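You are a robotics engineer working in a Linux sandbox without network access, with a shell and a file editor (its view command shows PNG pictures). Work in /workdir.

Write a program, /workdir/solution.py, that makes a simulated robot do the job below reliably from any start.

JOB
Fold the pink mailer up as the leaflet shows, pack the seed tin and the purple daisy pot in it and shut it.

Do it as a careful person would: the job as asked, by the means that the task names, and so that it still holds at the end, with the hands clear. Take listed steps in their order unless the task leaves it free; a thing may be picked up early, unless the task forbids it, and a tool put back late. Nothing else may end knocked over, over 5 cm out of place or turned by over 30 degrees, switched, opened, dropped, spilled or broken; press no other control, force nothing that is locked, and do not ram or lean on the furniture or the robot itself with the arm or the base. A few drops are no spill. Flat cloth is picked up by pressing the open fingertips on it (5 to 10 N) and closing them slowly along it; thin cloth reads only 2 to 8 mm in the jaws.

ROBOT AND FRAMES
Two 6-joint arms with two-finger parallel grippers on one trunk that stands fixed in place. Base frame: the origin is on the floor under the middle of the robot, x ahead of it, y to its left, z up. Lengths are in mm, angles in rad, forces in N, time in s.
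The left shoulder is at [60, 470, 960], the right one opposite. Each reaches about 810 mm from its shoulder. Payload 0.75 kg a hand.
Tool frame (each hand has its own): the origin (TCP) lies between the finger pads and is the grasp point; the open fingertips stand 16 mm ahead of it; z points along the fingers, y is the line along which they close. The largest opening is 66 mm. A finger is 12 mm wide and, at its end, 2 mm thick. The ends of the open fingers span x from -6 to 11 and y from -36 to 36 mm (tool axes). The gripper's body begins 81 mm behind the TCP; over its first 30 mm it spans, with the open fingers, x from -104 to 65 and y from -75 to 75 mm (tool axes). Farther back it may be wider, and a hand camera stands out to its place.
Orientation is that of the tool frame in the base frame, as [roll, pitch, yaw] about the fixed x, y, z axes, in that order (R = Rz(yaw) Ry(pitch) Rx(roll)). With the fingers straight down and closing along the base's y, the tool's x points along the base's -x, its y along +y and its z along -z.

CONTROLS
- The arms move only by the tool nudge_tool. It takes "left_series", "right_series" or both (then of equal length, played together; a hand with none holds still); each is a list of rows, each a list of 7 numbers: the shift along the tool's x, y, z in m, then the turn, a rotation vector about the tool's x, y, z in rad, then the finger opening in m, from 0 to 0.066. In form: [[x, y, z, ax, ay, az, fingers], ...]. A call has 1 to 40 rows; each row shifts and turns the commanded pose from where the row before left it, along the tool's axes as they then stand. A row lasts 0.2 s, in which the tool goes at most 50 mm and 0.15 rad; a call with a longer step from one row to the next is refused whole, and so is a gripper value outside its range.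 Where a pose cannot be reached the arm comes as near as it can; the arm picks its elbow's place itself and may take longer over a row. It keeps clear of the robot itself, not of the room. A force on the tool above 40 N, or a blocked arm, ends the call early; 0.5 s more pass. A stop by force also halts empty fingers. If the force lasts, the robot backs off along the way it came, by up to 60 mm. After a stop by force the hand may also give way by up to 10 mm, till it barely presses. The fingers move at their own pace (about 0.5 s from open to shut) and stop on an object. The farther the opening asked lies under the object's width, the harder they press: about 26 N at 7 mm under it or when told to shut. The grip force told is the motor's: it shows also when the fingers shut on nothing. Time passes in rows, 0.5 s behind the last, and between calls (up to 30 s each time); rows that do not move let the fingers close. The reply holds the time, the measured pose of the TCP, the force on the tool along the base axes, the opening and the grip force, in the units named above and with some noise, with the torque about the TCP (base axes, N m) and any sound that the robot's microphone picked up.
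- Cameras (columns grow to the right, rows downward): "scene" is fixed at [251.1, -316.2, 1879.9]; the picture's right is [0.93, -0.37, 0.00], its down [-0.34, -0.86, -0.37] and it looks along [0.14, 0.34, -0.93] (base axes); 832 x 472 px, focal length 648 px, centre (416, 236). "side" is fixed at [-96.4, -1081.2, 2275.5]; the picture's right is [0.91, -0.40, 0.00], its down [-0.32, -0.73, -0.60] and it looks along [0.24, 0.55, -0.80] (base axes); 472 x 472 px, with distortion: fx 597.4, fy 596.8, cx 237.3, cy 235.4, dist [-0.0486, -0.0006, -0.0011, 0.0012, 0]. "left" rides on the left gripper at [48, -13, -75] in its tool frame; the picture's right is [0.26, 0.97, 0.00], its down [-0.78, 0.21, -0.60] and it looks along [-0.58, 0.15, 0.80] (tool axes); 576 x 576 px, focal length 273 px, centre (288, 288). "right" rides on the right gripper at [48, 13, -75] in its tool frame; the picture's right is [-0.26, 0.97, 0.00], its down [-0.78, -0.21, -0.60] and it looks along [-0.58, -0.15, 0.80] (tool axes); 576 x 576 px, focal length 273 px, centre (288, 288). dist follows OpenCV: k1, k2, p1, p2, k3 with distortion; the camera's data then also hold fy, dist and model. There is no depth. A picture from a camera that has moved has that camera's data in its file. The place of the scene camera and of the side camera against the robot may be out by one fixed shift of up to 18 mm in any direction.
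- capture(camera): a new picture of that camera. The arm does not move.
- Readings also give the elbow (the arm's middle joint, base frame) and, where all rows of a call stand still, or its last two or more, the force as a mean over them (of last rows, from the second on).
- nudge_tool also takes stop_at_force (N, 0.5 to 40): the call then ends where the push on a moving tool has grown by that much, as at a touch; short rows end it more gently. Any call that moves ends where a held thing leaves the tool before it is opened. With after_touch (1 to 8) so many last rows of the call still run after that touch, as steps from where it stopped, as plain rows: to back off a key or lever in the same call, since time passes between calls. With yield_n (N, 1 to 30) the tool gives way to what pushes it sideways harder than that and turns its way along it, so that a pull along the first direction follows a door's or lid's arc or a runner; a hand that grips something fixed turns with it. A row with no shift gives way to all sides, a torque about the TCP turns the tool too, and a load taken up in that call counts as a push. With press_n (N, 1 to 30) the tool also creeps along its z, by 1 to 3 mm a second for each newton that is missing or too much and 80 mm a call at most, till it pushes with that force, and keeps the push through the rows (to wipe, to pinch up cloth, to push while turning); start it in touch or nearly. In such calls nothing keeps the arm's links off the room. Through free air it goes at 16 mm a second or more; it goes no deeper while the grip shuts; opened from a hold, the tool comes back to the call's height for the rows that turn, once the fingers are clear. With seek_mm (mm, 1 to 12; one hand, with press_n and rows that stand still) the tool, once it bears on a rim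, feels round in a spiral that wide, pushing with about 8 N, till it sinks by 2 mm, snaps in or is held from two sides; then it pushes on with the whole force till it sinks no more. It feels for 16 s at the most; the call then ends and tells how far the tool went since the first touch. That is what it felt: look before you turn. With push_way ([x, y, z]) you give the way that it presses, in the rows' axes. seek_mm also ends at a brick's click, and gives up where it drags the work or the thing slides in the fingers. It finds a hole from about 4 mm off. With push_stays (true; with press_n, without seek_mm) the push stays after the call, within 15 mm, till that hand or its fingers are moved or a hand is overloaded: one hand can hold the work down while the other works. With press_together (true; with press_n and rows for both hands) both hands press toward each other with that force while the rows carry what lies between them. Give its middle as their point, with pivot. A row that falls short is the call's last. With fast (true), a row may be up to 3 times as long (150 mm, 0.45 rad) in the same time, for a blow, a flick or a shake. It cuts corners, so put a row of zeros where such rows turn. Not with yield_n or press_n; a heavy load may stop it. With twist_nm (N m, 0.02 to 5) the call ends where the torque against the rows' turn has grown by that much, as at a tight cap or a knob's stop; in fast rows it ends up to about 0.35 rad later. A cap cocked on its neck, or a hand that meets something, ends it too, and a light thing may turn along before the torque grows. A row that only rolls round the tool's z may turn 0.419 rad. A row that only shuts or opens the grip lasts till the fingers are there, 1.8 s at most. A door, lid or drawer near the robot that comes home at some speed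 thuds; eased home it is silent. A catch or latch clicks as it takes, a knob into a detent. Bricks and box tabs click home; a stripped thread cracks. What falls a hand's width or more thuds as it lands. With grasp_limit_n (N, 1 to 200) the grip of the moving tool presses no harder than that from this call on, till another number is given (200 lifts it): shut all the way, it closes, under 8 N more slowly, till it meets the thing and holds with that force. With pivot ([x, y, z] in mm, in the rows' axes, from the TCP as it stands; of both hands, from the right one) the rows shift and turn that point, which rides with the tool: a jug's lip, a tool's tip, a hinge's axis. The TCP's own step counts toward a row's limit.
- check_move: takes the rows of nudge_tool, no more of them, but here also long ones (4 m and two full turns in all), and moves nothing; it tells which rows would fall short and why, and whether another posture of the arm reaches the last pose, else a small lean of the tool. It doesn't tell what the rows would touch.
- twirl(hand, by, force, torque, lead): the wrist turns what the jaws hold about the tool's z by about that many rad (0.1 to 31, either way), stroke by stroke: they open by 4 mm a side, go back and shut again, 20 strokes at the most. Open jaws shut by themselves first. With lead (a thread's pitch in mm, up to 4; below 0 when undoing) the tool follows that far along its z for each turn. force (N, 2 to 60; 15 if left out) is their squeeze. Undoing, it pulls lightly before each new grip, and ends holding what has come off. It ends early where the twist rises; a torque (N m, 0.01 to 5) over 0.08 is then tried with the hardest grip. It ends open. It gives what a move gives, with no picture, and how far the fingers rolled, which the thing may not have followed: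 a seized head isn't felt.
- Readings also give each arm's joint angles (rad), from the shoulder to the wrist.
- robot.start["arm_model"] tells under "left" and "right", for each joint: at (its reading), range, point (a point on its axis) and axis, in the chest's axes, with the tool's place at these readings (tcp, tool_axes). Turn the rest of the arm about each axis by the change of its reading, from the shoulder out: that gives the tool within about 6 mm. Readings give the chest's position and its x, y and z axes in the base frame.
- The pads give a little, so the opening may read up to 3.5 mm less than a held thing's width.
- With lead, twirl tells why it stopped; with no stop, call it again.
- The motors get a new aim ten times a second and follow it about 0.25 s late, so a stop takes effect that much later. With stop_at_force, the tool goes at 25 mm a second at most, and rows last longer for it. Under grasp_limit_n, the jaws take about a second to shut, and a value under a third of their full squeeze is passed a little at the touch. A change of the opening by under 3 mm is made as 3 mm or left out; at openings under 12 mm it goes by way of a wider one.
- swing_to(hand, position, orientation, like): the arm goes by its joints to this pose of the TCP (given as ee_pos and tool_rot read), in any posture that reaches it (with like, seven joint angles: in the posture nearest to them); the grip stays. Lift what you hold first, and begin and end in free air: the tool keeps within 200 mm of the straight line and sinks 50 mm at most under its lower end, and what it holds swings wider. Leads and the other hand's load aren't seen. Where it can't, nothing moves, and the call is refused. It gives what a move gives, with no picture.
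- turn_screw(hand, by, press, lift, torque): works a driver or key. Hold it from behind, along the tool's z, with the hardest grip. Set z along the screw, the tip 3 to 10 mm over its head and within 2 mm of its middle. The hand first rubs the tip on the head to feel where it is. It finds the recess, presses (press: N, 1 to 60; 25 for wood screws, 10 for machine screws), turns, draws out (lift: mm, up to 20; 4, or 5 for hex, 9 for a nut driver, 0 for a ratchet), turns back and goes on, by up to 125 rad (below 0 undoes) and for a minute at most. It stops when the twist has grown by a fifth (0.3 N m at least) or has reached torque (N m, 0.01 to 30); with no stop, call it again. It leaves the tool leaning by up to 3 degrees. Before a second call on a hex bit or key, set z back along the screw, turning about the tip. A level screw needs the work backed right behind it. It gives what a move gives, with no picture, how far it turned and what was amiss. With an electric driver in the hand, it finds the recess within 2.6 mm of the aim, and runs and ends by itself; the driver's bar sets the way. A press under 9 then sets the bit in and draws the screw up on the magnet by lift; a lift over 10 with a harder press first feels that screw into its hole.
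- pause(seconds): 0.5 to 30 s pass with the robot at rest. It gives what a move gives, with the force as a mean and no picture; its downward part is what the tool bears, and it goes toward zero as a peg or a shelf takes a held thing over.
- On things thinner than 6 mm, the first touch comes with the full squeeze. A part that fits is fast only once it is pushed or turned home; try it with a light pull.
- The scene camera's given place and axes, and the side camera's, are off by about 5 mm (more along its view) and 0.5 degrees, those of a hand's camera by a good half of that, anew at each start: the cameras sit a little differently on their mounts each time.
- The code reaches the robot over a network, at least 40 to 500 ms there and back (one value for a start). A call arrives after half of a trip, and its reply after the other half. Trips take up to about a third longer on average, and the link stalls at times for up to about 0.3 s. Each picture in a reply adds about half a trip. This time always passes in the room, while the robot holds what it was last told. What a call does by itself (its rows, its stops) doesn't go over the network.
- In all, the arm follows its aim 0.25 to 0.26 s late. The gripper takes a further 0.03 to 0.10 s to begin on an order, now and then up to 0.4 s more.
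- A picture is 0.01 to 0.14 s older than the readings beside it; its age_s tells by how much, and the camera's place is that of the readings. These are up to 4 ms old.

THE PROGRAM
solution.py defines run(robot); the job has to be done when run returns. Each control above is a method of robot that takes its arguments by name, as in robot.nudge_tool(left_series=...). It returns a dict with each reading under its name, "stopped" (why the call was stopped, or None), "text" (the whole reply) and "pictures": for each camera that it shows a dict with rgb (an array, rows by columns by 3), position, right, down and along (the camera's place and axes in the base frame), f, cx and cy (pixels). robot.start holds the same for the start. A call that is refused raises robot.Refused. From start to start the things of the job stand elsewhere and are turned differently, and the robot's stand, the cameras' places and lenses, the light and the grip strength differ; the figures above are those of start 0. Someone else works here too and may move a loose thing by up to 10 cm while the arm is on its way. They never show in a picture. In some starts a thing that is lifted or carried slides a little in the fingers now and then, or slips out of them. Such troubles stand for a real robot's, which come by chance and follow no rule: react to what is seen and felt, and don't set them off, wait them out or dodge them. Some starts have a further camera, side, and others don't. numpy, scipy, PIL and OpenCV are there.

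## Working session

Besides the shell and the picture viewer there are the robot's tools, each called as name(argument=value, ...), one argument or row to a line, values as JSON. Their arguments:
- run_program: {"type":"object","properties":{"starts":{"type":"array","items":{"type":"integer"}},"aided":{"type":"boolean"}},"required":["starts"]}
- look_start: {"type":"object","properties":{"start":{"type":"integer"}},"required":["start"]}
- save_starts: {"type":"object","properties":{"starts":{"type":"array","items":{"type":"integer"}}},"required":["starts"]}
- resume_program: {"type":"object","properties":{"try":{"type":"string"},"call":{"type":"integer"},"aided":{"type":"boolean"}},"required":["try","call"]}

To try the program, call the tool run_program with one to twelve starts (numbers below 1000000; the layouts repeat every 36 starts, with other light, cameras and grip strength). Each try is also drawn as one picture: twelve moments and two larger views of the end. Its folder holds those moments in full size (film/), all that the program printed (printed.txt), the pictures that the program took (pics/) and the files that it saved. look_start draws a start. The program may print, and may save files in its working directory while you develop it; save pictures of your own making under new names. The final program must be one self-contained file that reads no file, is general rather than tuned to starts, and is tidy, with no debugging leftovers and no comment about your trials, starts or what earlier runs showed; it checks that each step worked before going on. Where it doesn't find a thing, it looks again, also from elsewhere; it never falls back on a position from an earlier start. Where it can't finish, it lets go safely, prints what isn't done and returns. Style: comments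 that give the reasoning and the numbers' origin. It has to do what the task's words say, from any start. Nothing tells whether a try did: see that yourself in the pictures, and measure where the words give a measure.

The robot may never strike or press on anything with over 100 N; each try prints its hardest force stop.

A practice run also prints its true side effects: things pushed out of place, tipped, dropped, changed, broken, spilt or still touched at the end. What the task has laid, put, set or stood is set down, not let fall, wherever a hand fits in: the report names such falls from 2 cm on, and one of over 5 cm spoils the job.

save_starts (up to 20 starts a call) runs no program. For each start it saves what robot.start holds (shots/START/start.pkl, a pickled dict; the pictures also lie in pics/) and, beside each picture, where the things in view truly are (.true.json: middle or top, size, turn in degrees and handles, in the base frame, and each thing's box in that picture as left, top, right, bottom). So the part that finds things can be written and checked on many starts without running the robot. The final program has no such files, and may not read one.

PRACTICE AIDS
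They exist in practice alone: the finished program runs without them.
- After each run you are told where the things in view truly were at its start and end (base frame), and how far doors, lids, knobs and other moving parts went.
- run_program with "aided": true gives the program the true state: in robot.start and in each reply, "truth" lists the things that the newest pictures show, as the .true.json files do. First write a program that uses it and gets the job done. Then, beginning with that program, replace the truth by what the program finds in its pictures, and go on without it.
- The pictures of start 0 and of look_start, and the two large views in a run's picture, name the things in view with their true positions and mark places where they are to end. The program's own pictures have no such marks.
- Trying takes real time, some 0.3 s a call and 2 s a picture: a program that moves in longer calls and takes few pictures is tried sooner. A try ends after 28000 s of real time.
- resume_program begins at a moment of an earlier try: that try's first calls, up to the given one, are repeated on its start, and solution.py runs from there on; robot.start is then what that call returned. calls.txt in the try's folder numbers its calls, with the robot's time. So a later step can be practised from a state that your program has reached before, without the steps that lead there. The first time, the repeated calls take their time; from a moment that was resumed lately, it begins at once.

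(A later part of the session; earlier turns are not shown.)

View /workdir/tmp/a.png

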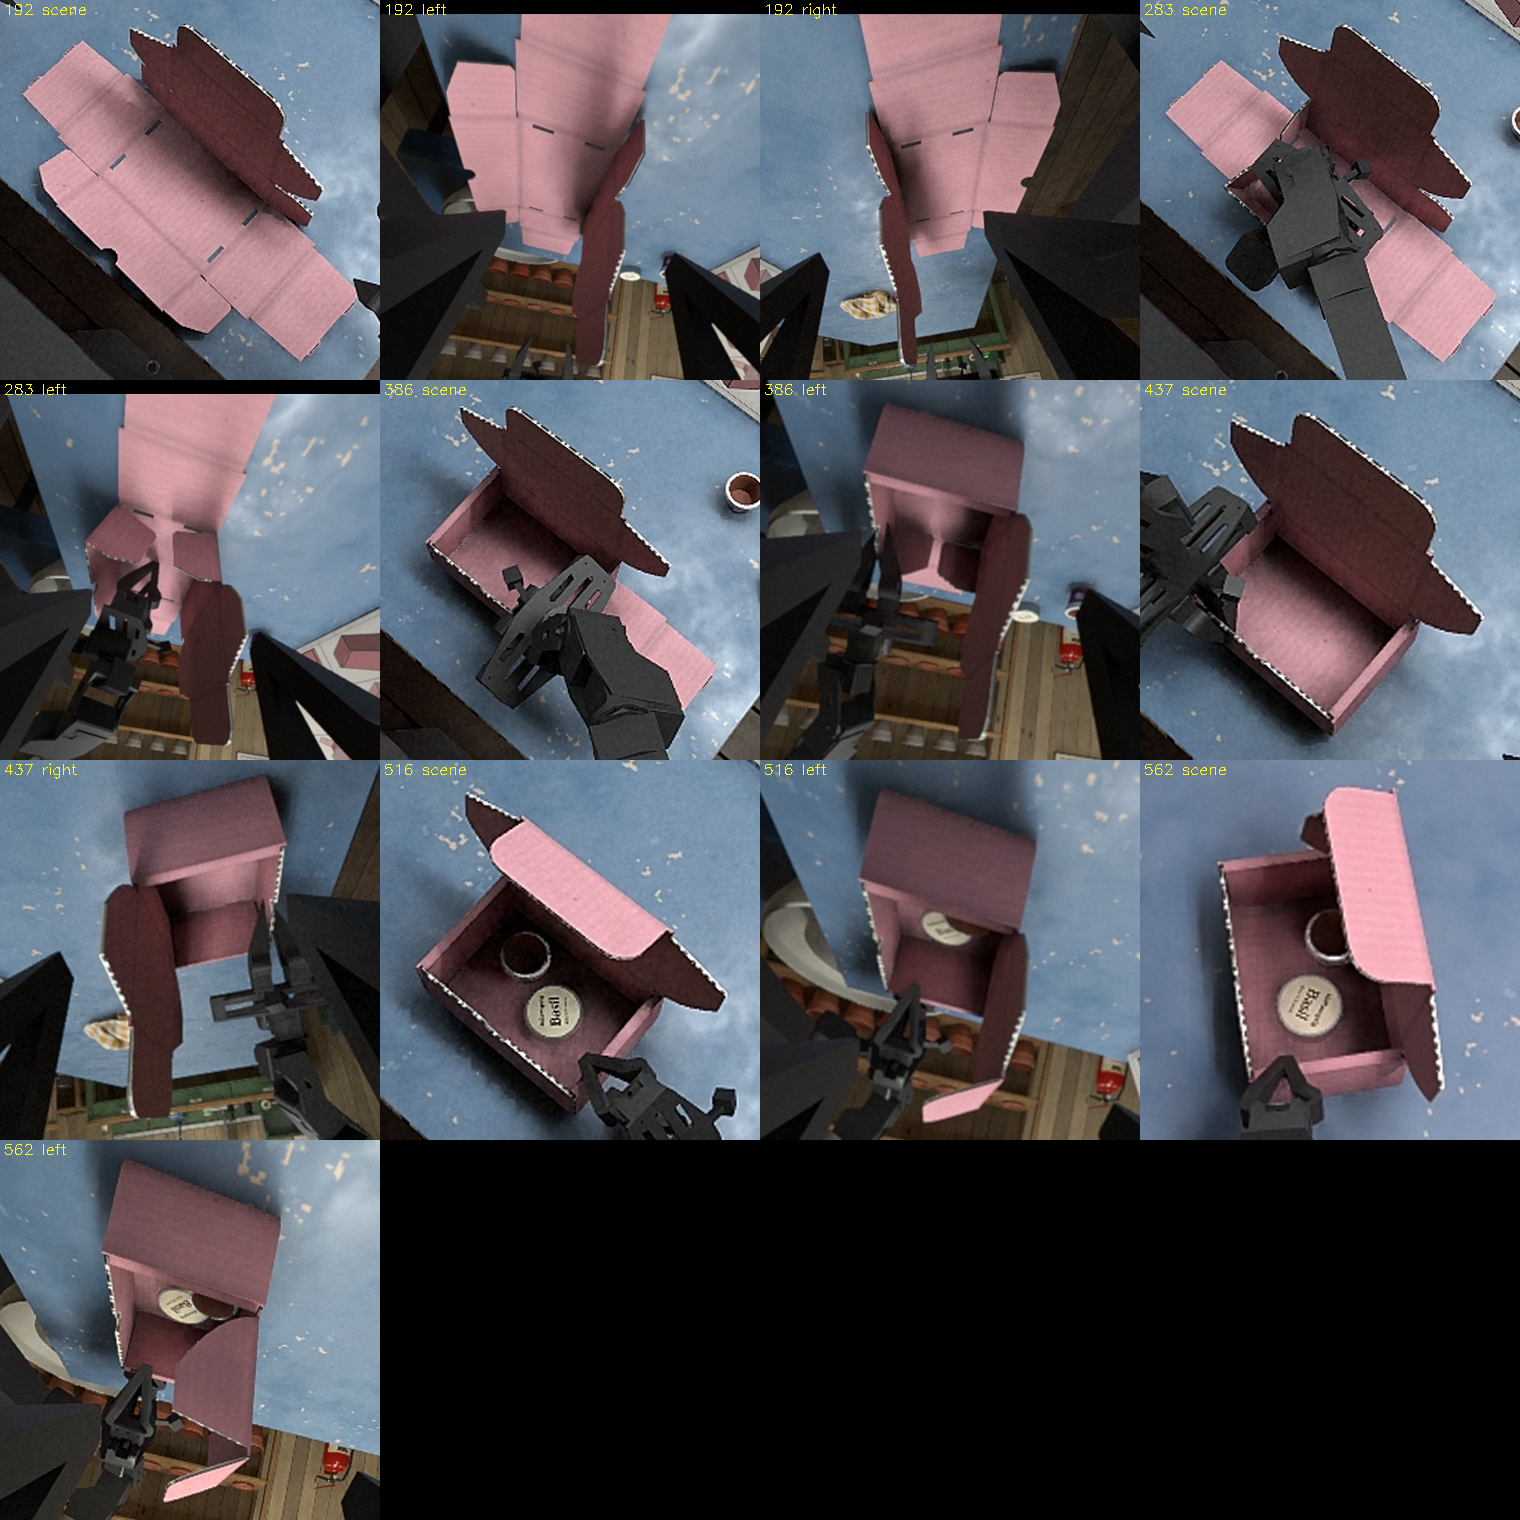

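```bash
cd /workdir; ls; wc -l src/*.py src/*.sh vis/*.py; cat src/2_model.py
```

```text
__pycache__
dev
pics
runs
shots
solution.py
src
start0
tmp
vis
   132 src/1_kin.py
    65 src/2_model.py
   374 src/3_arm.py
   306 src/4_see.py
   802 src/5_job.py
   155 src/dev.py
    67 src/fake.py
     2 src/all.sh
     4 src/mk.sh
    17 vis/lib.py
     6 vis/show.py
  1930 total


# ---------------------------------------------------------------- the mailer

CARD = 2.8


def mirrored(half):
    return half + [(u, -v) for u, v in half[::-1]]


def die_line():
    """Each panel of the flat blank: its parent, a point on its crease, the axis it folds
    up about and its outline. The mailer's frame has its origin on the table under the
    middle of the floor, u toward the lid, v to the left and z up."""
    panels = {
        'floor': (None, None, None, mirrored([(-54, 83.4), (54, 83.4)])),
        'front': ('floor', (-54, 0), (0, 1), mirrored([(-108.2, 0.1), (-111, 7), (-118.2, 10), (-118.2, 79.85), (-54, 79.85)])),
        'back': ('floor', (54, 0), (0, -1), mirrored([(54, 79.85), (119, 79.85)])),
        'lid': ('back', (119, 0), (0, -1), mirrored([(119, 72), (223.7, 72)])),
        'tuck': ('lid', (223.7, 0), (0, -1), mirrored([(223.7, 67.8), (261.4, 67.8), (271.4, 65.1), (279.2, 58.5), (283.1, 48.5)]))}
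    ear = [(56.5, 79.85), (56.5, 124.5), (61, 130.2), (101.3, 130.2), (115.3, 105), (116.7, 79.85)]
    wing = [(121.5, 72), (123.4, 82.6), (126.8, 91.2), (134.7, 102.7), (146.8, 114.6), (165.9, 128.5), (197.8, 128.4), (217.8, 72)]
    for side, s in SIDE.items():
        for name, parent, outline in (
                ('outer', 'floor', [(-55.6, 83.4), (-55.6, 148.2), (55.6, 148.2), (55.6, 83.4)]),
                ('top', side + ' outer', [(-51.6, 148.2), (-51.5, 155.1), (51.5, 155.1), (51.6, 148.2)]),
                ('inner', side + ' top', [(-51.5, 155.1), (-48.5, 218.9), (48.5, 218.9), (51.5, 155.1)]),
                ('front ear', 'front', [(-u, v) for u, v in ear]), ('back ear', 'back', ear), ('wing', 'lid', wing)):
            panels[f'{side} {name}'] = (parent, (0, s * outline[0][1]), (s, 0), [(u, s * v) for u, v in outline])
    return panels


PANELS = die_line()


def panel_poses(angles):
    """For each panel the turn and shift that take a flat point (u, v, height over the
    card's middle) to its place when the creases are folded by `angles` (degrees)."""
    poses = {'floor': (np.eye(3), vec(0, 0, CARD / 2))}
    for name, (parent, point, axis, _) in PANELS.items():
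        if parent:
            R, t = poses[parent]
            Q, c = turn(np.radians(angles.get(name, 0)) * vec(*axis, 0)), vec(*point, 0)
            poses[name] = (R @ Q, R @ (c - Q @ c) + t)
    return poses


def on_panel(name, angles, u, v, height=0.0):
    R, t = panel_poses(angles)[name]
    return R @ vec(u, v, height) + t


def panel_grid(outline, step):
    """Points spread over a panel and along its rim."""
    corners = np.array(outline, np.float32)
    (u0, v0), (u1, v1) = corners.min(0), corners.max(0)
    points = [p for p in np.mgrid[u0:u1:step, v0:v1:step].reshape(2, -1).T
              if cv2.pointPolygonTest(corners, (float(p[0]), float(p[1])), True) > step / 3]
    for a, b in zip(corners, np.roll(corners, -1, 0)):
        points += list(np.linspace(a, b, int(np.linalg.norm(b - a) / step) + 1, endpoint=False))
    return np.c_[np.array(points), np.zeros(len(points))]


COARSE = {name: panel_grid(panel[3], 22) for name, panel in PANELS.items()}
```

```bash
cd /workdir; cat src/4_see.py
```

```text
# ---------------------------------------------------------------- seeing

NAMES = list(PANELS)
CREASES = NAMES[1:]
TABLE_COLOUR = vec(118, 140, 163)
CAMERA_ON_HAND = vec(48, -13, -75)


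def rim_points(step=4.0):
    """Points along the rim of every panel, the outward direction there, and the panel."""
    rows = []
    for i, name in enumerate(NAMES):
        a = np.array(PANELS[name][3], float)
        b = np.roll(a, -1, 0)
        way = np.sign((a[:, 0] * b[:, 1] - a[:, 1] * b[:, 0]).sum())
        for p, q in zip(a, b):
            count, d = max(1, int(np.linalg.norm(q - p) / step)), unit(q - p)
            rows += [(*(p + (q - p) * (k + 0.5) / count), 0, way * d[1], -way * d[0], 0, i) for k in range(count)]
    rows = np.array(rows)
    return rows[:, :3], rows[:, 3:6], rows[:, 6].astype(int)


def panel_map():
    """Which panel lies at each half millimetre of the flat blank."""
    labels = np.full((1280, 1280), -1, np.int16)
    for i, name in enumerate(NAMES):
        cv2.fillPoly(labels, [np.round(np.array(PANELS[name][3]) * 16 + 5116).astype(np.int32)], i, shift=3)
    return labels


def hangs_on(name, crease):
    return name == crease or (name is not None and hangs_on(PANELS[name][0], crease))


RIM, RIM_OUT, RIM_PANEL = rim_points()
PANEL_MAP = panel_map()
HANGS_ON = np.array([[hangs_on(name, crease) for crease in CREASES] for name in NAMES])


class Shape:
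    """The mailer in the base frame. Its state is x, y, heading and the creases' angles, in mm and degrees."""

    def __init__(self, state):
        self.state = state
        self.origin, self.axes = vec(*state[:2], TABLE), yawed(np.radians(state[2]))
        poses = panel_poses(dict(zip(CREASES, state[3:])))
        self.turns = self.axes @ np.array([poses[name][0] for name in NAMES])
        self.shifts = np.array([poses[name][1] for name in NAMES]) @ self.axes.T + self.origin

    def hit(self, place, rays):
        """The panel that each ray from this place meets first, or -1."""
        start = np.einsum('pji,pj->pi', self.turns, place - self.shifts).astype(np.float32)[:, :, None]
        way = self.turns.transpose(0, 2, 1).astype(np.float32) @ rays.T.astype(np.float32)
        far = -start[:, 2] / (way[:, 2] + 1e-9)
        cell = np.clip(2 * (start[:, :2] + far[:, None] * way[:, :2]) + 640, 0, 1279).astype(np.int32)
        far[(far < 0) | (PANEL_MAP[cell[:, 1], cell[:, 0]] != np.arange(len(NAMES))[:, None])] = np.inf
        return np.where(far.min(0) < np.inf, far.argmin(0), -1)

    def rates(self, points, panels):
        """How points on these panels move with each number of the state."""
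        pivots = np.array([self.turns[i] @ vec(*PANELS[name][1], 0) + self.shifts[i] for i, name in enumerate(NAMES) if i])
        axes = np.array([self.turns[i] @ vec(*PANELS[name][2], 0) for i, name in enumerate(NAMES) if i])
        folds = np.cross(axes, points[:, None] - pivots) * HANGS_ON[panels][:, :, None]
        turns = np.concatenate([np.cross(UP, points - self.origin)[:, None], folds], 1)
        return np.concatenate([np.tile(np.eye(3)[:2], (len(points), 1, 1)), np.radians(turns)], 1)


def sample(image, pixels):
    pixels = pixels.astype(np.float32)
    return cv2.remap(image, pixels[..., 0], pixels[..., 1], cv2.INTER_LINEAR, borderValue=0)


class View:
    """A picture, with its camera's pose and how far that may be out (rad, mm)."""

    def __init__(self, picture, axes, place, slack):
        self.axes, self.place, self.slack = axes, place, slack
        self.f, self.centre = picture['f'], vec(picture['cx'], picture['cy']) - 0.5
        rgb = cv2.GaussianBlur(np.asarray(picture['rgb'], np.float32), (0, 0), 0.7)
        r, g, b = rgb.transpose(2, 0, 1)
        self.card = ((r - g > np.minimum(0.08 * r, 0.5 * (255 - g)) + 3) & (r > 70) & (g - b < 0.25 * (r - g))).astype(np.float32)
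        bluish = rgb[(rgb[..., 2] > rgb[..., 0] + 15) & (rgb[..., 1] > 70)]
        self.rgb = rgb * (TABLE_COLOUR / np.median(bluish, 0) if len(bluish) > 2000 else np.ones(3)).astype(np.float32)
        r, g, b = self.rgb.transpose(2, 0, 1)
        self.table = ((b - r > 0.07 * b + 2) & (g > r) & (g > 40)).astype(np.float32)
        self.warmth = r - b

    def project(self, points):
        seen = (points - self.place) @ self.axes
        return self.centre + self.f * seen[..., :2] / np.maximum(seen[..., 2:], 1)

    def rays(self, pixels):
        return np.c_[(pixels - self.centre) / self.f, np.ones(len(pixels))] @ self.axes.T

    def within(self, points, pixels):
        return ((points - self.place) @ self.axes[:, 2] > 30) & (pixels > 3).all(-1) & (pixels < vec(*self.card.shape[::-1]) - 4).all(-1)

    def edges(self, shape):
        """The panel rims that this camera should see: their points, panels, pixels and
        outward directions in the picture, and the panel seen beyond each (-1 for none)."""
        turns = shape.turns[RIM_PANEL]
        points = np.einsum('nij,nj->ni', turns, RIM) + shape.shifts[RIM_PANEL]
        out, face = np.einsum('nij,nj->ni', turns, RIM_OUT), turns[:, :, 2]
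        middle = self.project(points)
        along = self.project(points + np.cross(face, out)) - middle
        across = along[:, ::-1] * (1, -1) / (np.linalg.norm(along, axis=1, keepdims=True) + 1e-9)
        across *= np.sign(((self.project(points + out) - middle) * across).sum(1, keepdims=True))
        points = points + 0.75 * face * np.sign(((self.project(points + face) - middle) * across).sum(1, keepdims=True))
        pixels = self.project(points)
        shown = self.within(points, pixels) & (shape.hit(self.place, self.rays(middle - 1.2 * across)) == RIM_PANEL)
        beyond = shape.hit(self.place, self.rays(pixels[shown] + 2.5 * across[shown]))
        return points[shown], RIM_PANEL[shown], pixels[shown], across[shown], beyond

    def match(self, shape, reach):
        """Rim points that have a step from card to table within `reach` pixels, and where that is."""
        points, panels, pixels, across, beyond = self.edges(shape)
        if not len(points):
            return points, panels, pixels, across
        steps = np.arange(-reach - 3, reach + 3.1, 0.5)
        line = pixels[:, None] + across[:, None] * steps[:, None]
        warmth, steps = sample(self.warmth, line), steps[6:-6]
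        rise = (warmth[:, 5:-7] - warmth[:, 7:-5]) * (sample(self.card, line)[:, :-12] > 0.5) * (sample(self.table, line)[:, 12:] > 0.5)
        best, rows = np.argmax(rise / (1 + (steps / reach) ** 2), 1), np.arange(len(rise))
        near = np.clip(best[:, None] + np.arange(-3, 4), 0, len(steps) - 1)
        weight = np.maximum(rise[rows[:, None], near], 0) ** 2 + 1e-6
        found = pixels + across * ((weight * steps[near]).sum(1) / weight.sum(1))[:, None]
        good = (beyond < 0) & (rise[rows, best] > 8)
        return points[good], panels[good], found[good], across[good]


def fit(views, state, spread, reaches):
    """Moves the mailer's state and the views' cameras till the rims lie on the pictures'
    edges. `spread` tells how far each number of the state may be out. Returns the new
    state and the number of rim points that then fit to within a pixel."""
    spread = np.concatenate([spread] + [np.repeat(view.slack, 3) for view in views])
    moved, size, state = np.zeros(len(spread)), len(state), state.copy()
    for reach in reaches:
        shape, rows, misses = Shape(state), [], []
        for i, view in enumerate(views):
            points, panels, found, across = view.match(shape, reach)
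            seen = (points - view.place) @ view.axes
            slope = view.f / seen[:, 2:] * np.c_[across, -(across * seen[:, :2]).sum(1) / seen[:, 2]] @ view.axes.T
            row = np.zeros((len(points), len(spread)))
            row[:, :size] = np.einsum('nkj,nj->nk', shape.rates(points, panels), slope)
            row[:, size + 6 * i:size + 6 * i + 6] = np.c_[np.cross(slope, points - view.place), -slope]
            rows.append(row * spread)
            misses.append(((view.project(points) - found) * across).sum(1))
        rows, misses, step = np.vstack(rows), np.concatenate(misses), np.zeros(len(spread))
        for scale in (reach / 2, reach / 4, reach / 6):
            weight = 1 / (1 + ((misses + rows @ step) / max(scale, 0.5)) ** 2) ** 2 / max(scale, 1)
            step = -np.linalg.solve(rows.T @ (rows * weight[:, None]) + np.eye(len(spread)), rows.T @ (weight * misses) + moved)
        moved += step
        change = step * spread
        state += change[:size]
        for view, own in zip(views, change[size:].reshape(-1, 6)):
            view.axes, view.place = turn(own[:3]) @ view.axes, view.place + own[3:]
    return state, int((abs(misses + rows @ step) < 1).sum())


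CELL = 4.0
MAP = np.mgrid[60:900:CELL, -520:620:CELL].transpose(1, 2, 0)


def from_above(view, image, height=0.0):
    """What a view shows of a level plane over the table, cell by cell."""
    points = np.dstack([MAP, np.full(MAP.shape[:2], TABLE + height)])
    pixels = view.project(points)
    return sample(image, np.where(view.within(points, pixels)[..., None], pixels, -9))


def search(views, state):
    """Where on the table, at any heading, the flat blank's outline covers most card and
    least table. Returns that state and the share of the outline that was seen as card."""
    evidence = sum(from_above(view, view.card - view.table) for view in views).clip(-1, 1)
    best = (-np.inf, state)
    for heading in range(-180, 180, 3):
        stencil = np.zeros((151, 151), np.float32)
        for _, _, _, outline in PANELS.values():
            corners = np.array(outline) @ yawed(np.radians(heading))[:2, :2].T / CELL + 75
            cv2.fillPoly(stencil, [np.round(corners[:, ::-1] * 8).astype(np.int32)], 1, shift=3)
        score = cv2.filter2D(evidence, -1, stencil / stencil.sum(), borderType=cv2.BORDER_CONSTANT)
        if score.max() > best[0]:
            best = (score.max(), np.r_[MAP[np.unravel_index(score.argmax(), score.shape)], heading, state[3:]])
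    return best[1], best[0]


def given_pose(picture):
    u, _, vt = np.linalg.svd(np.column_stack([picture['right'], picture['down'], picture['along']]))
    return u @ vt, np.array(picture['position'], float)


class Eyes:
    """The cameras, their calibration, and what they have shown of the mailer."""

    def __init__(self, robot, arms):
        self.robot, self.arms = robot, arms
        self.mount = {hand: np.zeros(6) for hand in SIDE}
        self.scene = None
        self.angles = dict.fromkeys(CREASES, 0.0)
        self.sightings, self.touches = [], []

    def state(self):
        axes = self.arms.axes
        return vec(*self.arms.origin[:2], np.degrees(np.arctan2(axes[1, 0], axes[0, 0])), *self.angles.values())

    def believe(self, state):
        self.arms.reframe(vec(*state[:2], TABLE), yawed(np.radians(state[2])))
        self.angles.update(zip(CREASES, state[3:]))

    def shoot(self, camera):
        return self.robot.capture(camera=camera)['pictures'][camera]

    def camera_pose(self, hand, q, on_tool, offset, mount):
        p, R = forward(hand, q + offset)
        return R @ turn(mount[:3]) @ on_tool[0], p + R @ (on_tool[1] + mount[3:])

    def on_tool(self, hand, picture):
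        (axes, place), (p, R) = given_pose(picture), self.arms.arm[hand].measured
        return R.T @ axes, R.T @ (place - p)

    def view(self, camera):
        picture = self.shoot(camera)
        if camera == 'scene':
            return View(picture, *(self.scene or given_pose(picture)), (0.0003, 0.3))
        arm = self.arms.arm[camera]
        return View(picture, *self.camera_pose(camera, arm.q, self.on_tool(camera, picture), arm.offset, self.mount[camera]), (0.004, 1.0))

    def sight(self, hand):
        """Finds the hand's camera against the flat blank, for the calibration."""
        picture, arm, state = self.shoot(hand), self.arms.arm[hand], self.state()
        on_tool = self.on_tool(hand, picture)
        view = View(picture, *self.camera_pose(hand, arm.q, on_tool, arm.offset, self.mount[hand]), (0.1, 25))
        count = fit([view], state, np.zeros(len(state)), (50, 40, 30, 20, 12, 8, 5, 3, 2, 2))[1]
        if count >= 100:
            self.sightings.append((hand, arm.q, on_tool, self.arms.from_base(view.place, view.axes), view))
            self.calibrate()
        return count >= 100

    def calibrate(self):
        """The joints read some degrees off, the same all through a start. These offsets, the
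        cameras' seats on the hands and the blank's place are what best explains all sightings and touches."""
        state = self.state()
        spread = np.r_[30, 30, 3, np.tile(np.r_[0.02, 0.02, 0.02, 0.06, 0.06, 0.06, [0.005] * 3, [2.5] * 3], 2)]

        def misses(x):
            change, out = x * spread, [x]
            origin, axes = vec(*(state[:2] + change[:2]), TABLE), yawed(np.radians(state[2] + change[2]))
            for hand, q, on_tool, (place, seen), _ in self.sightings:
                own = change[3:15] if hand == LEFT else change[15:]
                R, c = self.camera_pose(hand, q, on_tool, own[:6], own[6:])
                error = axes @ seen @ R.T
                ahead = 90 * forward(hand, q)[1][:, 2]
                out += [(origin + axes @ place + error @ ahead - c - ahead) / 0.7, turn_of(error) / 0.004]
            for hand, q in self.touches:
                p, R = forward(hand, q + (change[3:9] if hand == LEFT else change[15:21]))
                out.append([((p + R @ HEEL)[2] - TABLE - ON_CARD) / 0.4])
            return np.concatenate(out)

        change = least_squares(misses, np.zeros(len(spread)), loss='soft_l1', f_scale=2).x * spread
        for hand, own in zip(SIDE, change[3:].reshape(2, 12)):
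            self.arms.arm[hand].recalibrate(own[:6])
            self.mount[hand] = own[6:]
        state[:3] += change[:3]
        scene = self.scene and self.arms.from_base(*self.scene[::-1])
        self.believe(state)
        self.scene = scene and self.arms.to_base(*scene)[::-1]

    def find_blank(self):
        """The scene camera alone places the blank better than the hands' do before their calibration."""
        flat = np.zeros(3 + len(CREASES))
        for cameras in (['scene'], list(SIDE)):
            views = [self.view(camera) for camera in cameras]
            state, share = search(views, flat)
            if share > 0.55:
                self.believe(state)
                self.overview = views[0]
                return True
        return False

    def finish_survey(self):
        """Sets the scene camera by the blank and maps where the table is bare."""
        if min(sum(sighting[0] == hand for sighting in self.sightings) for hand in SIDE) < 3:
            raise Trouble('the hands had too few good views of the blank')
        self.scene, state = None, self.state()
        scene = self.view('scene')
        scene.slack = (0.01, 12)
        before, after = (search([view], state)[0] for view in (self.overview, scene))
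        if np.linalg.norm((after - before)[:3]) > 9:
            raise Trouble('the blank has been moved')
        fit([scene], state, 0 * state, (20, 14, 10, 6, 4, 3, 2, 2))
        self.scene = (scene.axes, scene.place)
        self.overview.axes, self.overview.place = self.scene
        views = [scene]
        for _, _, _, (place, axes), view in self.sightings:
            view.place, view.axes = self.arms.to_base(place, axes)
            views.append(view)
        self.bare = np.max([from_above(view, np.maximum(view.table, view.card)) for view in views], 0) > 0.5
        self.views = views

    def room(self, things):
        """For each cell, how far it is to the table's edge or to anything but the mailer and these things."""
        for place in things:
            self.bare |= np.linalg.norm(MAP - place, axis=2) < 32
        return CELL * cv2.distanceTransform(cv2.morphologyEx(self.bare.astype(np.uint8), cv2.MORPH_CLOSE, np.ones((5, 5))), cv2.DIST_L2, 5)
```

```bash
cd /workdir; sed -n 1,420p src/5_job.py
```

```text
# ---------------------------------------------------------------- the job

PAD = vec(2.5, 0, 0)            # between the finger pads
# Where the middle of the mailer's floor is brought. Flat, its lid must stay short of the
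# leaflet; later, the hands need room between its front wall and the robot's platform.
FLAT_PLACE, WORK_PLACE = vec(315, 30), vec(391, 20)
TIN, POT = 'seed tin', 'purple daisy pot'
# Diameter and height; then the fingertips' height on it, the hand's dip and heading and the
# place in the box. These keep the hand off the walls and the raised lid, and the wings' way free.
THINGS = {TIN: (50, 18, 7, 79, 0, (-5, -19)), POT: (42, 36, 21, 66, 20, (19, 26))}
SIDE_U = 6.0                    # where along a side wall the fingers work


class Unfinished(Exception):
    """A part of the job failed however often it was tried."""


def viewing(hand, point, azimuth, dip, roll, distance):
    """The hand placed so that its camera sees this point beside the fingers."""
    sight = pointing(azimuth, dip, roll)
    axes = sight @ turn((0, np.radians(20), 0))
    camera = CAMERA_ON_HAND * (1, SIDE[hand], 1)
    return Goal(point - distance * sight[:, 2] + axes @ (TIP - camera), axes, TIP, OPEN)


def wing_grip(hand, back, lid, wing, skew, at, width=None, down=0.0):
    """The jaws across a lid wing, the fingers pointing at its crease and `skew` degrees toward the back wall."""
    Q, t = panel_poses({'back': back, 'lid': lid, hand + ' wing': wing})[hand + ' wing']
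    return Goal(Q @ sided(hand, *at, 0) + t, Q @ sided_axes(hand, -90 - skew, 0, -90), PAD, width, -down * UP)


def wall_jaws(hand, dip, lean=0.2):
    """Tool axes for jaws across the side wall, with the big camera housing away from the
    lid, and which finger is then the inner one."""
    fingers, up = sided(hand, lean, -cos(dip), -sin(dip)), sided(hand, 0, -sin(dip), cos(dip))
    axes = axes_of(fingers, up)
    return (axes, 1) if axes[0, 0] > 0 else (axes_of(fingers, -up), -1)


def on_ridge(hand, along, force):
    """How the upper fingertip bears on a finished side wall. The lower one meets the
    wall's outside first, which keeps the upper one out of the way of the lid's wing."""
    axes, pad = wall_jaws(hand, 30, 0.1)
    return sided(hand, along, 76.5, 67), axes, force, pad_tip(pad, 14), 14, sided(hand, 0, 16, 26)


class Job:
    def __init__(self, robot):
        self.arms = Arms(robot)
        self.eyes = Eyes(robot, self.arms)
        self.angles = self.eyes.angles
        self.arms.obstacles = self.obstacles
        self.move, self.travel, self.settle = self.arms.move, self.arms.travel, self.arms.settle
        self.holding = dict.fromkeys(SIDE)      # what each hand holds, and its way off it
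        self.things = {}                        # where the things stand that are not packed yet
        self.place, self.leeway = None, 1       # where the mailer should lie for the present step
        self.done = set()

    # ------------------------------------------------------------ looking and holding

    def obstacles(self):
        shape = Shape(self.eyes.state())
        card = np.vstack([COARSE[name] @ Q.T + t for name, Q, t in zip(NAMES, shape.turns, shape.shifts)])
        return np.vstack([np.c_[card, np.full(len(card), 6.0)][card[:, 2] > TABLE + 8], [(0, 0, 0, 0)],
                          *[(*place, TABLE + 15, 30) for place in self.things.values()]])

    def on_table(self, place):
        """A place on the table in the mailer's frame."""
        return self.arms.from_base(vec(*place, TABLE), np.eye(3))[0]

    def back_off(self, hand, distance, width=None):
        """Opens the jaws and draws the hand back along its fingers."""
        if width is not None:
            self.move({hand: Goal(width=width, push=(0, 0, 0))}, rest=2)
        p, R = self.arms.aim(hand)
        self.move({hand: Goal(p - distance * R[:, 2], tip=np.zeros(3), push=(0, 0, 0))})

    def release(self, hand):
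        if self.holding[hand]:
            (_, way_off), self.holding[hand] = self.holding[hand], None
            if way_off is None:
                self.move({hand: Goal(push=(0, 0, 0))})
                self.back_off(hand, 46, 36)
            else:
                self.move({hand: [Goal(push=(0, 0, 0)), Goal(self.arms.aimed_tip(hand) + way_off)]})

    def stand_by(self, hand, high=False):
        """The hand waits beside the mailer, with all of it in its camera's view."""
        point, dip = (vec(20, 0, 120), 20) if high else (vec(0, 0, 30), 35)
        goal = viewing(hand, point, -90 * SIDE[hand] - self.eyes.state()[2], dip, 0, 360)
        if np.linalg.norm(self.arms.aimed_tip(hand) - goal.point) > 20:
            self.travel(hand, goal)
        self.arms.resync(hand)

    def look(self, *unsure, high=False, moved=4, free=False):
        """The hands that hold nothing stand by (with `free`, both), and the mailer is measured. `unsure`
        names the creases that may have changed much, `moved` how far (mm) it may have shifted."""
        hands = [hand for hand in SIDE if free or not self.holding[hand]]
        for hand in hands:
            self.release(hand)
        for hand in hands:
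            self.stand_by(hand, high)
        self.eyes.look(hands, unsure, moved)

    def holds(self, hand, what):
        return bool(self.holding[hand]) and self.holding[hand][0] == what

    def let_go(self, *unsure, high=False):
        if any(self.holding.values()):
            self.look(*unsure, high=high, moved=8, free=True)

    def bear_down(self, hand, what, point, axes, force, tip=TIP, width=OPEN, above=(0, 0, 30)):
        self.travel(hand, Goal(point + above, axes, tip, width), [Goal(point)])
        self.move({hand: Goal(point + 6 * UP)}, free=True)
        self.settle(hand, within=1.5)
        self.holding[hand] = (what, vec(*above))
        self.move({hand: [Goal(point), Goal(push=-force * UP)]}, step=3)

    def press(self, hand, what, point, *how, high=False):
        """Holds the mailer down with the fingertips, and looks where that has left it."""
        if self.holds(hand, what):
            return
        self.let_go(high=high)
        self.bear_down(hand, what, point, *how)
        self.look(high=high)
        if np.linalg.norm((self.arms.tip(hand) - point)[:2]) > 15:
            raise Trouble('the mailer is not where the hand took hold')

    def hold_side(self, hand):
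        """On the flat side wall, clear of the ears' swing. It takes more force, as it acts through a crease."""
        self.press(hand, 'side', sided(hand, -10, 142, 5), sided_axes(hand, -90, 38), 26, HEEL)

    def hold_floor(self, hand):
        """Between the standing walls, the hand leaning away from the lid."""
        self.press(hand, 'floor', sided(hand, -8, 22, 5), pointing(180, 98), 20, TIP, 46, (-12, 0, 85))

    def hold_ridge(self, hand):
        self.press(hand, 'ridge', *on_ridge(hand, -5, 16), high=True)
        if self.arms.tip(hand)[2] < 60:
            raise Trouble('the finger has missed the side wall')

    def hold_front(self, hand, to_place=False):
        """Pinches the front wall, sets it upright, draws the mailer back to its place if asked, and bears down.
        The hand leans out to make room for the other one, but stands steeply between the lid's wings once these are bent."""
        if self.holds(hand, 'front') and not to_place:
            return
        self.let_go('front')
        across, dip = (17, 82) if self.angles['tuck'] > 30 else (40, 65)
        now, upright = (on_panel('front', {'front': a}, -99, across * SIDE[hand]) for a in (self.angles['front'], 89))
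        axes = sided_axes(hand, -90, dip, 180)
        self.travel(hand, Goal(now - 44 * axes[:, 2], axes, PAD, 50 if self.angles['front'] < 85 else 36), [Goal(upright)])
        self.move({hand: Goal(now)}, free=True)
        self.holding[hand] = ('front', None)
        self.move({hand: Goal(upright, width=8)}, step=3)
        self.pinch(hand, 'front wall')
        self.angles['front'] = 90
        if to_place:
            self.arms.reframe(vec(*self.place, TABLE), np.eye(3))
            self.move({hand: Goal(upright, axes)}, step=5)
        self.move({hand: Goal(push=-16 * UP)})
        self.look('front', moved=10, high=self.angles['tuck'] > 30)

    def pinch(self, hand, what):
        """One layer of card reads about 2 mm in the shut jaws."""
        self.move({hand: Goal(width=0)}, rest=3)
        if not 0.9 < self.arms.arm[hand].opening < 3.5:
            raise Trouble(f'the {what} is not in the jaws')

    def grip(self, hand, what, goal, then, distance=55):
        """Slides the open jaws over a panel along the fingers, and shuts them."""
        self.travel(hand, Goal(goal.point - distance * goal.axes[:, 2], goal.axes, goal.tip, goal.width), [goal, *then])
        self.move({hand: goal}, free=True)
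        self.pinch(hand, what)

    def recover(self):
        """Both hands let go and draw back, the holding one last, and everything is measured anew."""
        for hand in sorted(SIDE, key=lambda hand: bool(self.holding[hand])):
            try:
                if self.holding[hand]:
                    self.release(hand)
                elif (abs(self.arms.tip(hand)) < (240, 230, 60)).all() or (abs(self.arms.tip(hand)) < (240, 140, 240)).all() or self.arms.clearance(hand) < 15:
                    self.move({hand: Goal(width=min(OPEN, self.arms.arm[hand].opening + 14), push=(0, 0, 0))}, rest=2, grasp_limit_n=200)
                    self.back_off(hand, 65)
            except Trouble:
                self.move({hand: Goal(self.arms.aimed_tip(hand) + 40 * UP, push=(0, 0, 0))})
        self.look(*CREASES, moved=100)

    def until(self, what, done, step, *arguments, tries=4):
        """Repeats a step till its result is seen or felt."""
        lost = False
        for attempt in range(tries):
            try:
                if lost:
                    self.recover()
                    lost = False
                if not done():
                    self.put_in_place(1.6 if attempt else 1)
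                    step(*arguments)
                if done():
                    return
            except Trouble as trouble:
                print(f'trying again to {what}: {trouble}')
                lost = True
        raise Unfinished(what)

    # ------------------------------------------------------------ getting ready

    def survey(self):
        """Finds the blank, calibrates both arms and the scene camera on it, and maps the table."""
        eyes, arms = self.eyes, self.arms
        for azimuth in (90, 60, 115):
            for hand, s in SIDE.items():
                self.travel(hand, viewing(hand, self.on_table((400, 30 * s)), -azimuth * s, 50, 0, 500))
                arms.resync(hand)
            if eyes.find_blank():
                break
        else:
            raise Trouble('the mailer is not in sight')
        eyes.sightings, eyes.touches, eyes.scene = [], [], None
        for hand, s in SIDE.items():
            away = Goal(arms.aimed_tip(hand), arms.aim(hand)[1], TIP)
            for azimuth, dip, roll in ((90, 48, 0), (50, 62, -90), (15, 70, 180), (75, 45, 180), (100, 55, -90), (70, 62, 0)):
                # Where the blank lies far from this arm, the hand looks at it from nearer its shoulder.
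                for nearer in (0, 80, 160):
                    point = vec(50, 0, 0) + nearer * arms.axes.T @ unit((shoulder(hand) - arms.origin) * (1, 1, 0))
                    goal = viewing(hand, point, -azimuth * s - eyes.state()[2], dip, roll * s, 330)
                    try:
                        if arms.gap(hand, goal.point, goal.axes) > 25:
                            self.travel(hand, goal)
                            eyes.sight(hand)
                            break
                    except Trouble:
                        continue
            self.travel(hand, away)
        eyes.finish_survey()
        # A camera cannot tell how far ahead of it the fingertips are, so each hand also touches the blank.
        for hand in SIDE:
            spot, axes = self.flat_spot(hand)
            self.bear_down(hand, 'touch', spot + 4 * UP, axes, 0, HEEL, 0)
            self.move({hand: Goal(spot - 7 * UP, push=-6 * UP)}, step=3, rest=2)
            eyes.touches.append((hand, arms.arm[hand].q))
            self.release(hand)
        eyes.calibrate()
        self.done.add('survey')

    def in_the_way(self, places, margin=0):
        """Whether things at these places would meet the hands or the blank on its way."""
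        u, v = np.moveaxis(places - WORK_PLACE, -1, 0)
        blocked = u < np.interp(v, [-310, -235, -120, -50], [125, 166, 166, 213]) - margin
        for state in np.linspace(self.eyes.state(), np.r_[FLAT_PLACE, np.zeros(1 + len(CREASES))], 8):
            rim = RIM[::3] @ yawed(np.radians(state[2])).T + vec(*state[:2], 0)
            blocked |= cdist(places.reshape(-1, 2), rim[:, :2]).min(1).reshape(blocked.shape) < 42 - margin
        return blocked

    def spare_reach(self, name, places):
        """How much farther out the right hand could take this thing at the dip it is packed at."""
        return 588 + 216 * cos(THINGS[name][3]) - np.linalg.norm(places - shoulder(RIGHT)[:2], axis=-1)

    def parked(self, name):
        return not self.in_the_way(self.things[name], 7) and self.spare_reach(name, self.things[name]) > 0

    def pick(self, name, dip, roll, then):
        """Takes a thing up with the right hand. `then` gives the goals that follow, for the hand's axes."""
        _, height, low = THINGS[name][:3]
        arms = self.arms
        for _ in range(3):
            place, options = self.things.pop(name), []
            for heading in range(-50, 100, 10):
                axes = pointing(heading - self.eyes.state()[2], dip, roll)
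                gap = arms.gap(RIGHT, self.on_table(place) + low * UP, axes)
                options.append((abs(heading - 10) / 10 - min(gap, 15), axes))
            self.things[name] = place
            for _, axes in sorted(options, key=lambda option: option[0]):
                point = self.on_table(place) + low * UP
                try:
                    self.travel(RIGHT, Goal(point + (height + 35) * UP, axes, TIP, OPEN), [Goal(point), *then(point, axes)])
                    break
                except Trouble:
                    continue
            else:
                raise Trouble(f'the {name} is out of reach')
            self.settle(RIGHT)
            self.things[name] = self.eyes.find_thing(name, place, [RIGHT])
            if np.linalg.norm(self.things[name] - place) < 20:
                break
        point = self.on_table(self.things[name]) + low * UP
        self.move({RIGHT: Goal(point + (height - low + 8) * UP)}, free=True)
        self.settle(RIGHT)
        self.move({RIGHT: Goal(point)}, step=8)
        self.move({RIGHT: Goal(width=20)}, rest=5, grasp_limit_n=12)
        self.check_held(name)
        return then(point, axes)

    def check_held(self, name):
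        if not -7 < self.arms.arm[RIGHT].opening - THINGS[name][0] < 3:
            raise Trouble(f'the {name} is not in the jaws')

    def set_down(self, name, point, way_off):
        """Lowers the held thing till it stands, and lets go."""
        self.check_held(name)
        self.settle(RIGHT)
        self.move({RIGHT: Goal(point + 7 * UP)}, step=12)
        self.move({RIGHT: Goal(point - 4 * UP)}, step=3)
        self.check_held(name)
        self.move({RIGHT: Goal(width=self.arms.arm[RIGHT].opening + 8)}, rest=3, grasp_limit_n=200)
        self.move({RIGHT: Goal(point + way_off)}, step=12)

    def park(self, name):
        """Moves a thing to a free spot beyond the right side wall."""
        self.things[name] = self.eyes.find_thing(name, self.things[name], [])
        other = self.things[TIN if name == POT else POT]
        # The pot is taken at a flatter dip, so it can stand farther out than the tin.
        wish = (555, -260) if name == TIN else (645, -280)
        room = self.eyes.room(self.things.values())
        beside = np.roll(room, -15, axis=1)         # the hand is wide, and the leaflet stands to the left
        cost = (np.linalg.norm(MAP - wish, axis=2) + 5 * np.maximum(0, 45 - room) + 4 * np.maximum(0, 35 - beside)
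                + np.maximum(0, 90 - np.linalg.norm(MAP - other, axis=2)) ** 2 / 3 + 1000 * self.in_the_way(MAP)
                + 3000 * ((self.spare_reach(name, MAP) < 15) | (room < 28)))
        spot = MAP[np.unravel_index(cost.argmin(), cost.shape)]
        end = self.on_table(spot) + THINGS[name][2] * UP
        lift = (48 if np.linalg.norm(self.things[name] - other) + np.linalg.norm(spot - other) < np.linalg.norm(spot - self.things[name]) + 110 else 18) * UP
        dip = THINGS[name][3] - 14 * (self.spare_reach(name, self.things[name]) < 0)
        # The camera housing is turned away from the platform or from the leaflet, whichever is nearer.
        roll = 0 if self.things[name][0] < 380 else 180
        home = pointing(8 - self.eyes.state()[2], dip, roll)
        way = self.pick(name, dip, roll, lambda point, axes: [Goal(point + lift), Goal(end + lift, home), Goal(end)])
        self.move({RIGHT: way[:-1]}, free=True)
        self.set_down(name, end, 65 * UP)
        self.things[name] = self.eyes.find_thing(name, spot, [RIGHT])

    def put_in_place(self, strictness):
        """The hands only reach all round the mailer within about 8 mm, 14 mm and 3.5 degrees of its place."""
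        for _ in range(3):
            if self.place is None or (strictness * abs(self.eyes.state()[:3] - (*self.place, 0)) < self.leeway * vec(8, 14, 3.5)).all():
                return
            if all(self.angles[hand + ' outer'] < 10 or self.side_stands(hand) for hand in SIDE):
                self.slide()
            else:
                self.hold_front(RIGHT, True)

    def flat_spot(self, hand):
        """Where and how the fingertips press on the flat card: on side wall, ear or wing, whichever first keeps
        the hand off the platform. At a dip under 55 degrees the pads would not touch, and the fingers' shells have no grip."""
        spots = [sided(hand, u, v, 5) for u, v in ([(30, 125), (85, 105), (178, 100)] if self.angles['back'] < 15 else [(-10, 138)])]
        return (next((spot for spot in spots if (self.arms.origin + self.arms.axes @ spot)[0] > 320), spots[-1]),
                self.arms.axes.T @ sided_axes(hand, -82, 55))

    def slide(self):
        """Drags the mailer to its place and squares it, by the fingertips of both hands pressed on it far apart."""
        self.let_go()
        arms, state, ways = self.arms, self.eyes.state()[:3], {}
        for hand in SIDE:
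            spot, *how = on_ridge(hand, -5, 14) if self.side_stands(hand) else (*self.flat_spot(hand), 14, HEEL, 0)
            self.bear_down(hand, 'slide', spot, *how)
            path = [self.on_table((x, y)) + arms.axes.T @ yawed(np.radians(heading)) @ spot
                    for x, y, heading in np.linspace(state, (*self.place, 0), 6)]
            # The table holds back with about half of the press, and the soft joints would trail by that.
            drags = [6 * step / max(np.linalg.norm(step), 2) - 14 * UP for step in np.diff(path, axis=0)]
            ways[hand] = [Goal(push=drags[0]), *[Goal(point, push=drag) for point, drag in zip(path[1:], drags)]]
        self.move(ways, step=8)
        for _ in range(3):
            if max(np.linalg.norm(arms.miss(hand)[:2]) for hand in SIDE) > 3:
                self.move({hand: Goal(push=arms.exerted(hand) * (1, 1, 0) - 14 * UP) for hand in SIDE})
        self.move({hand: Goal((*arms.tip(hand)[:2], arms.aimed_tip(hand)[2]), push=-14 * UP) for hand in SIDE})
        for hand in SIDE:
            self.release(hand)
        arms.reframe(vec(*self.place, TABLE), np.eye(3))
        self.look(moved=25)

    # ------------------------------------------------------------ front and back wall

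    def prise(self, hand, crease, out, length, angle):
        """Lifts a flap off the table. A fingertip slides along the table into its cut edge and
        presses on it toward the crease; the pad's friction then carries the edge up its arc."""
        depth = min(15, length * sin(max(angle, 0)))
        axes = pointing(np.degrees(np.arctan2(-out[1], -out[0])), 80, -90)

        def edge(a, force):
            along = cos(a) * out + sin(a) * UP
            return Goal(crease + length * along + depth * axes[:, 2], push=-force * along)

        arc = [edge(angle + a, 8 if depth < 8 else 5) for a in (3, 6, 12, 18, 26, 34, 42, 50, 58, 66, 74) if angle + a < 78]
        start = edge(angle, 0).point
        self.travel(hand, Goal(start + 9 * out + 45 * UP, axes, pad_tip(1), OPEN), [Goal(start), *arc])
        self.move({hand: Goal(start + 9 * out + 6 * UP)}, free=True)
        self.settle(hand)
        if start[2] < 2:
            self.move({hand: [Goal(start + 6 * out), Goal(push=-10 * UP)]}, step=3)
            start[2] = self.arms.tip(hand)[2]
            self.move({hand: [Goal(start + 6 * out, push=-6 * UP), Goal(start, push=-11 * out - 6 * UP)]}, step=3)
        else:
            self.move({hand: [Goal(start + 6 * out), edge(angle, 4)]}, step=3)
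        self.move({hand: [*arc, Goal(push=(0, 0, 0)), Goal(arc[-1].point + 47 * out - 8 * UP)]})

    def prise_wing(self):
        """The left lid wing, bent up a little, is the handle by which the back wall is raised."""
        self.press(RIGHT, 'lid', vec(170, -52, 5), pointing(70, 46), 16, HEEL)
        self.prise(LEFT, vec(182, 72, 0), vec(0, 1, 0), 56.5, self.angles['left wing'])
        self.angles['left wing'] = 30
        self.look('left wing')

    def raise_back(self):
        """Lid and back wall go up together. The wing unbends on the way, which keeps the arm in reach."""
        self.press(RIGHT, 'flat floor', vec(4, -50, 5), pointing(76, 38), 18, HEEL, 24)

        def at(back, wing=None):
            return wing_grip(LEFT, back, np.interp(back, [30, 90], [0, -3]),
                             np.interp(back, [0, 90], [38, 10]) if wing is None else wing, 15, (178, 110))

        first = at(self.angles['back'], max(self.angles['left wing'], 38 - self.angles['back']))
        first.width = 40
        way = [at(a) for a in [*range(int(self.angles['back']) + 5, 98, 4), 90, 80, 70, 60, 50, 42]]
        self.grip(LEFT, 'lid wing', first, way)
        self.move({LEFT: way})
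        self.back_off(LEFT, 55, 34)
        self.release(RIGHT)
        self.angles.update({'back': 40, 'left wing': 24})
        self.look('back', 'left wing')
```

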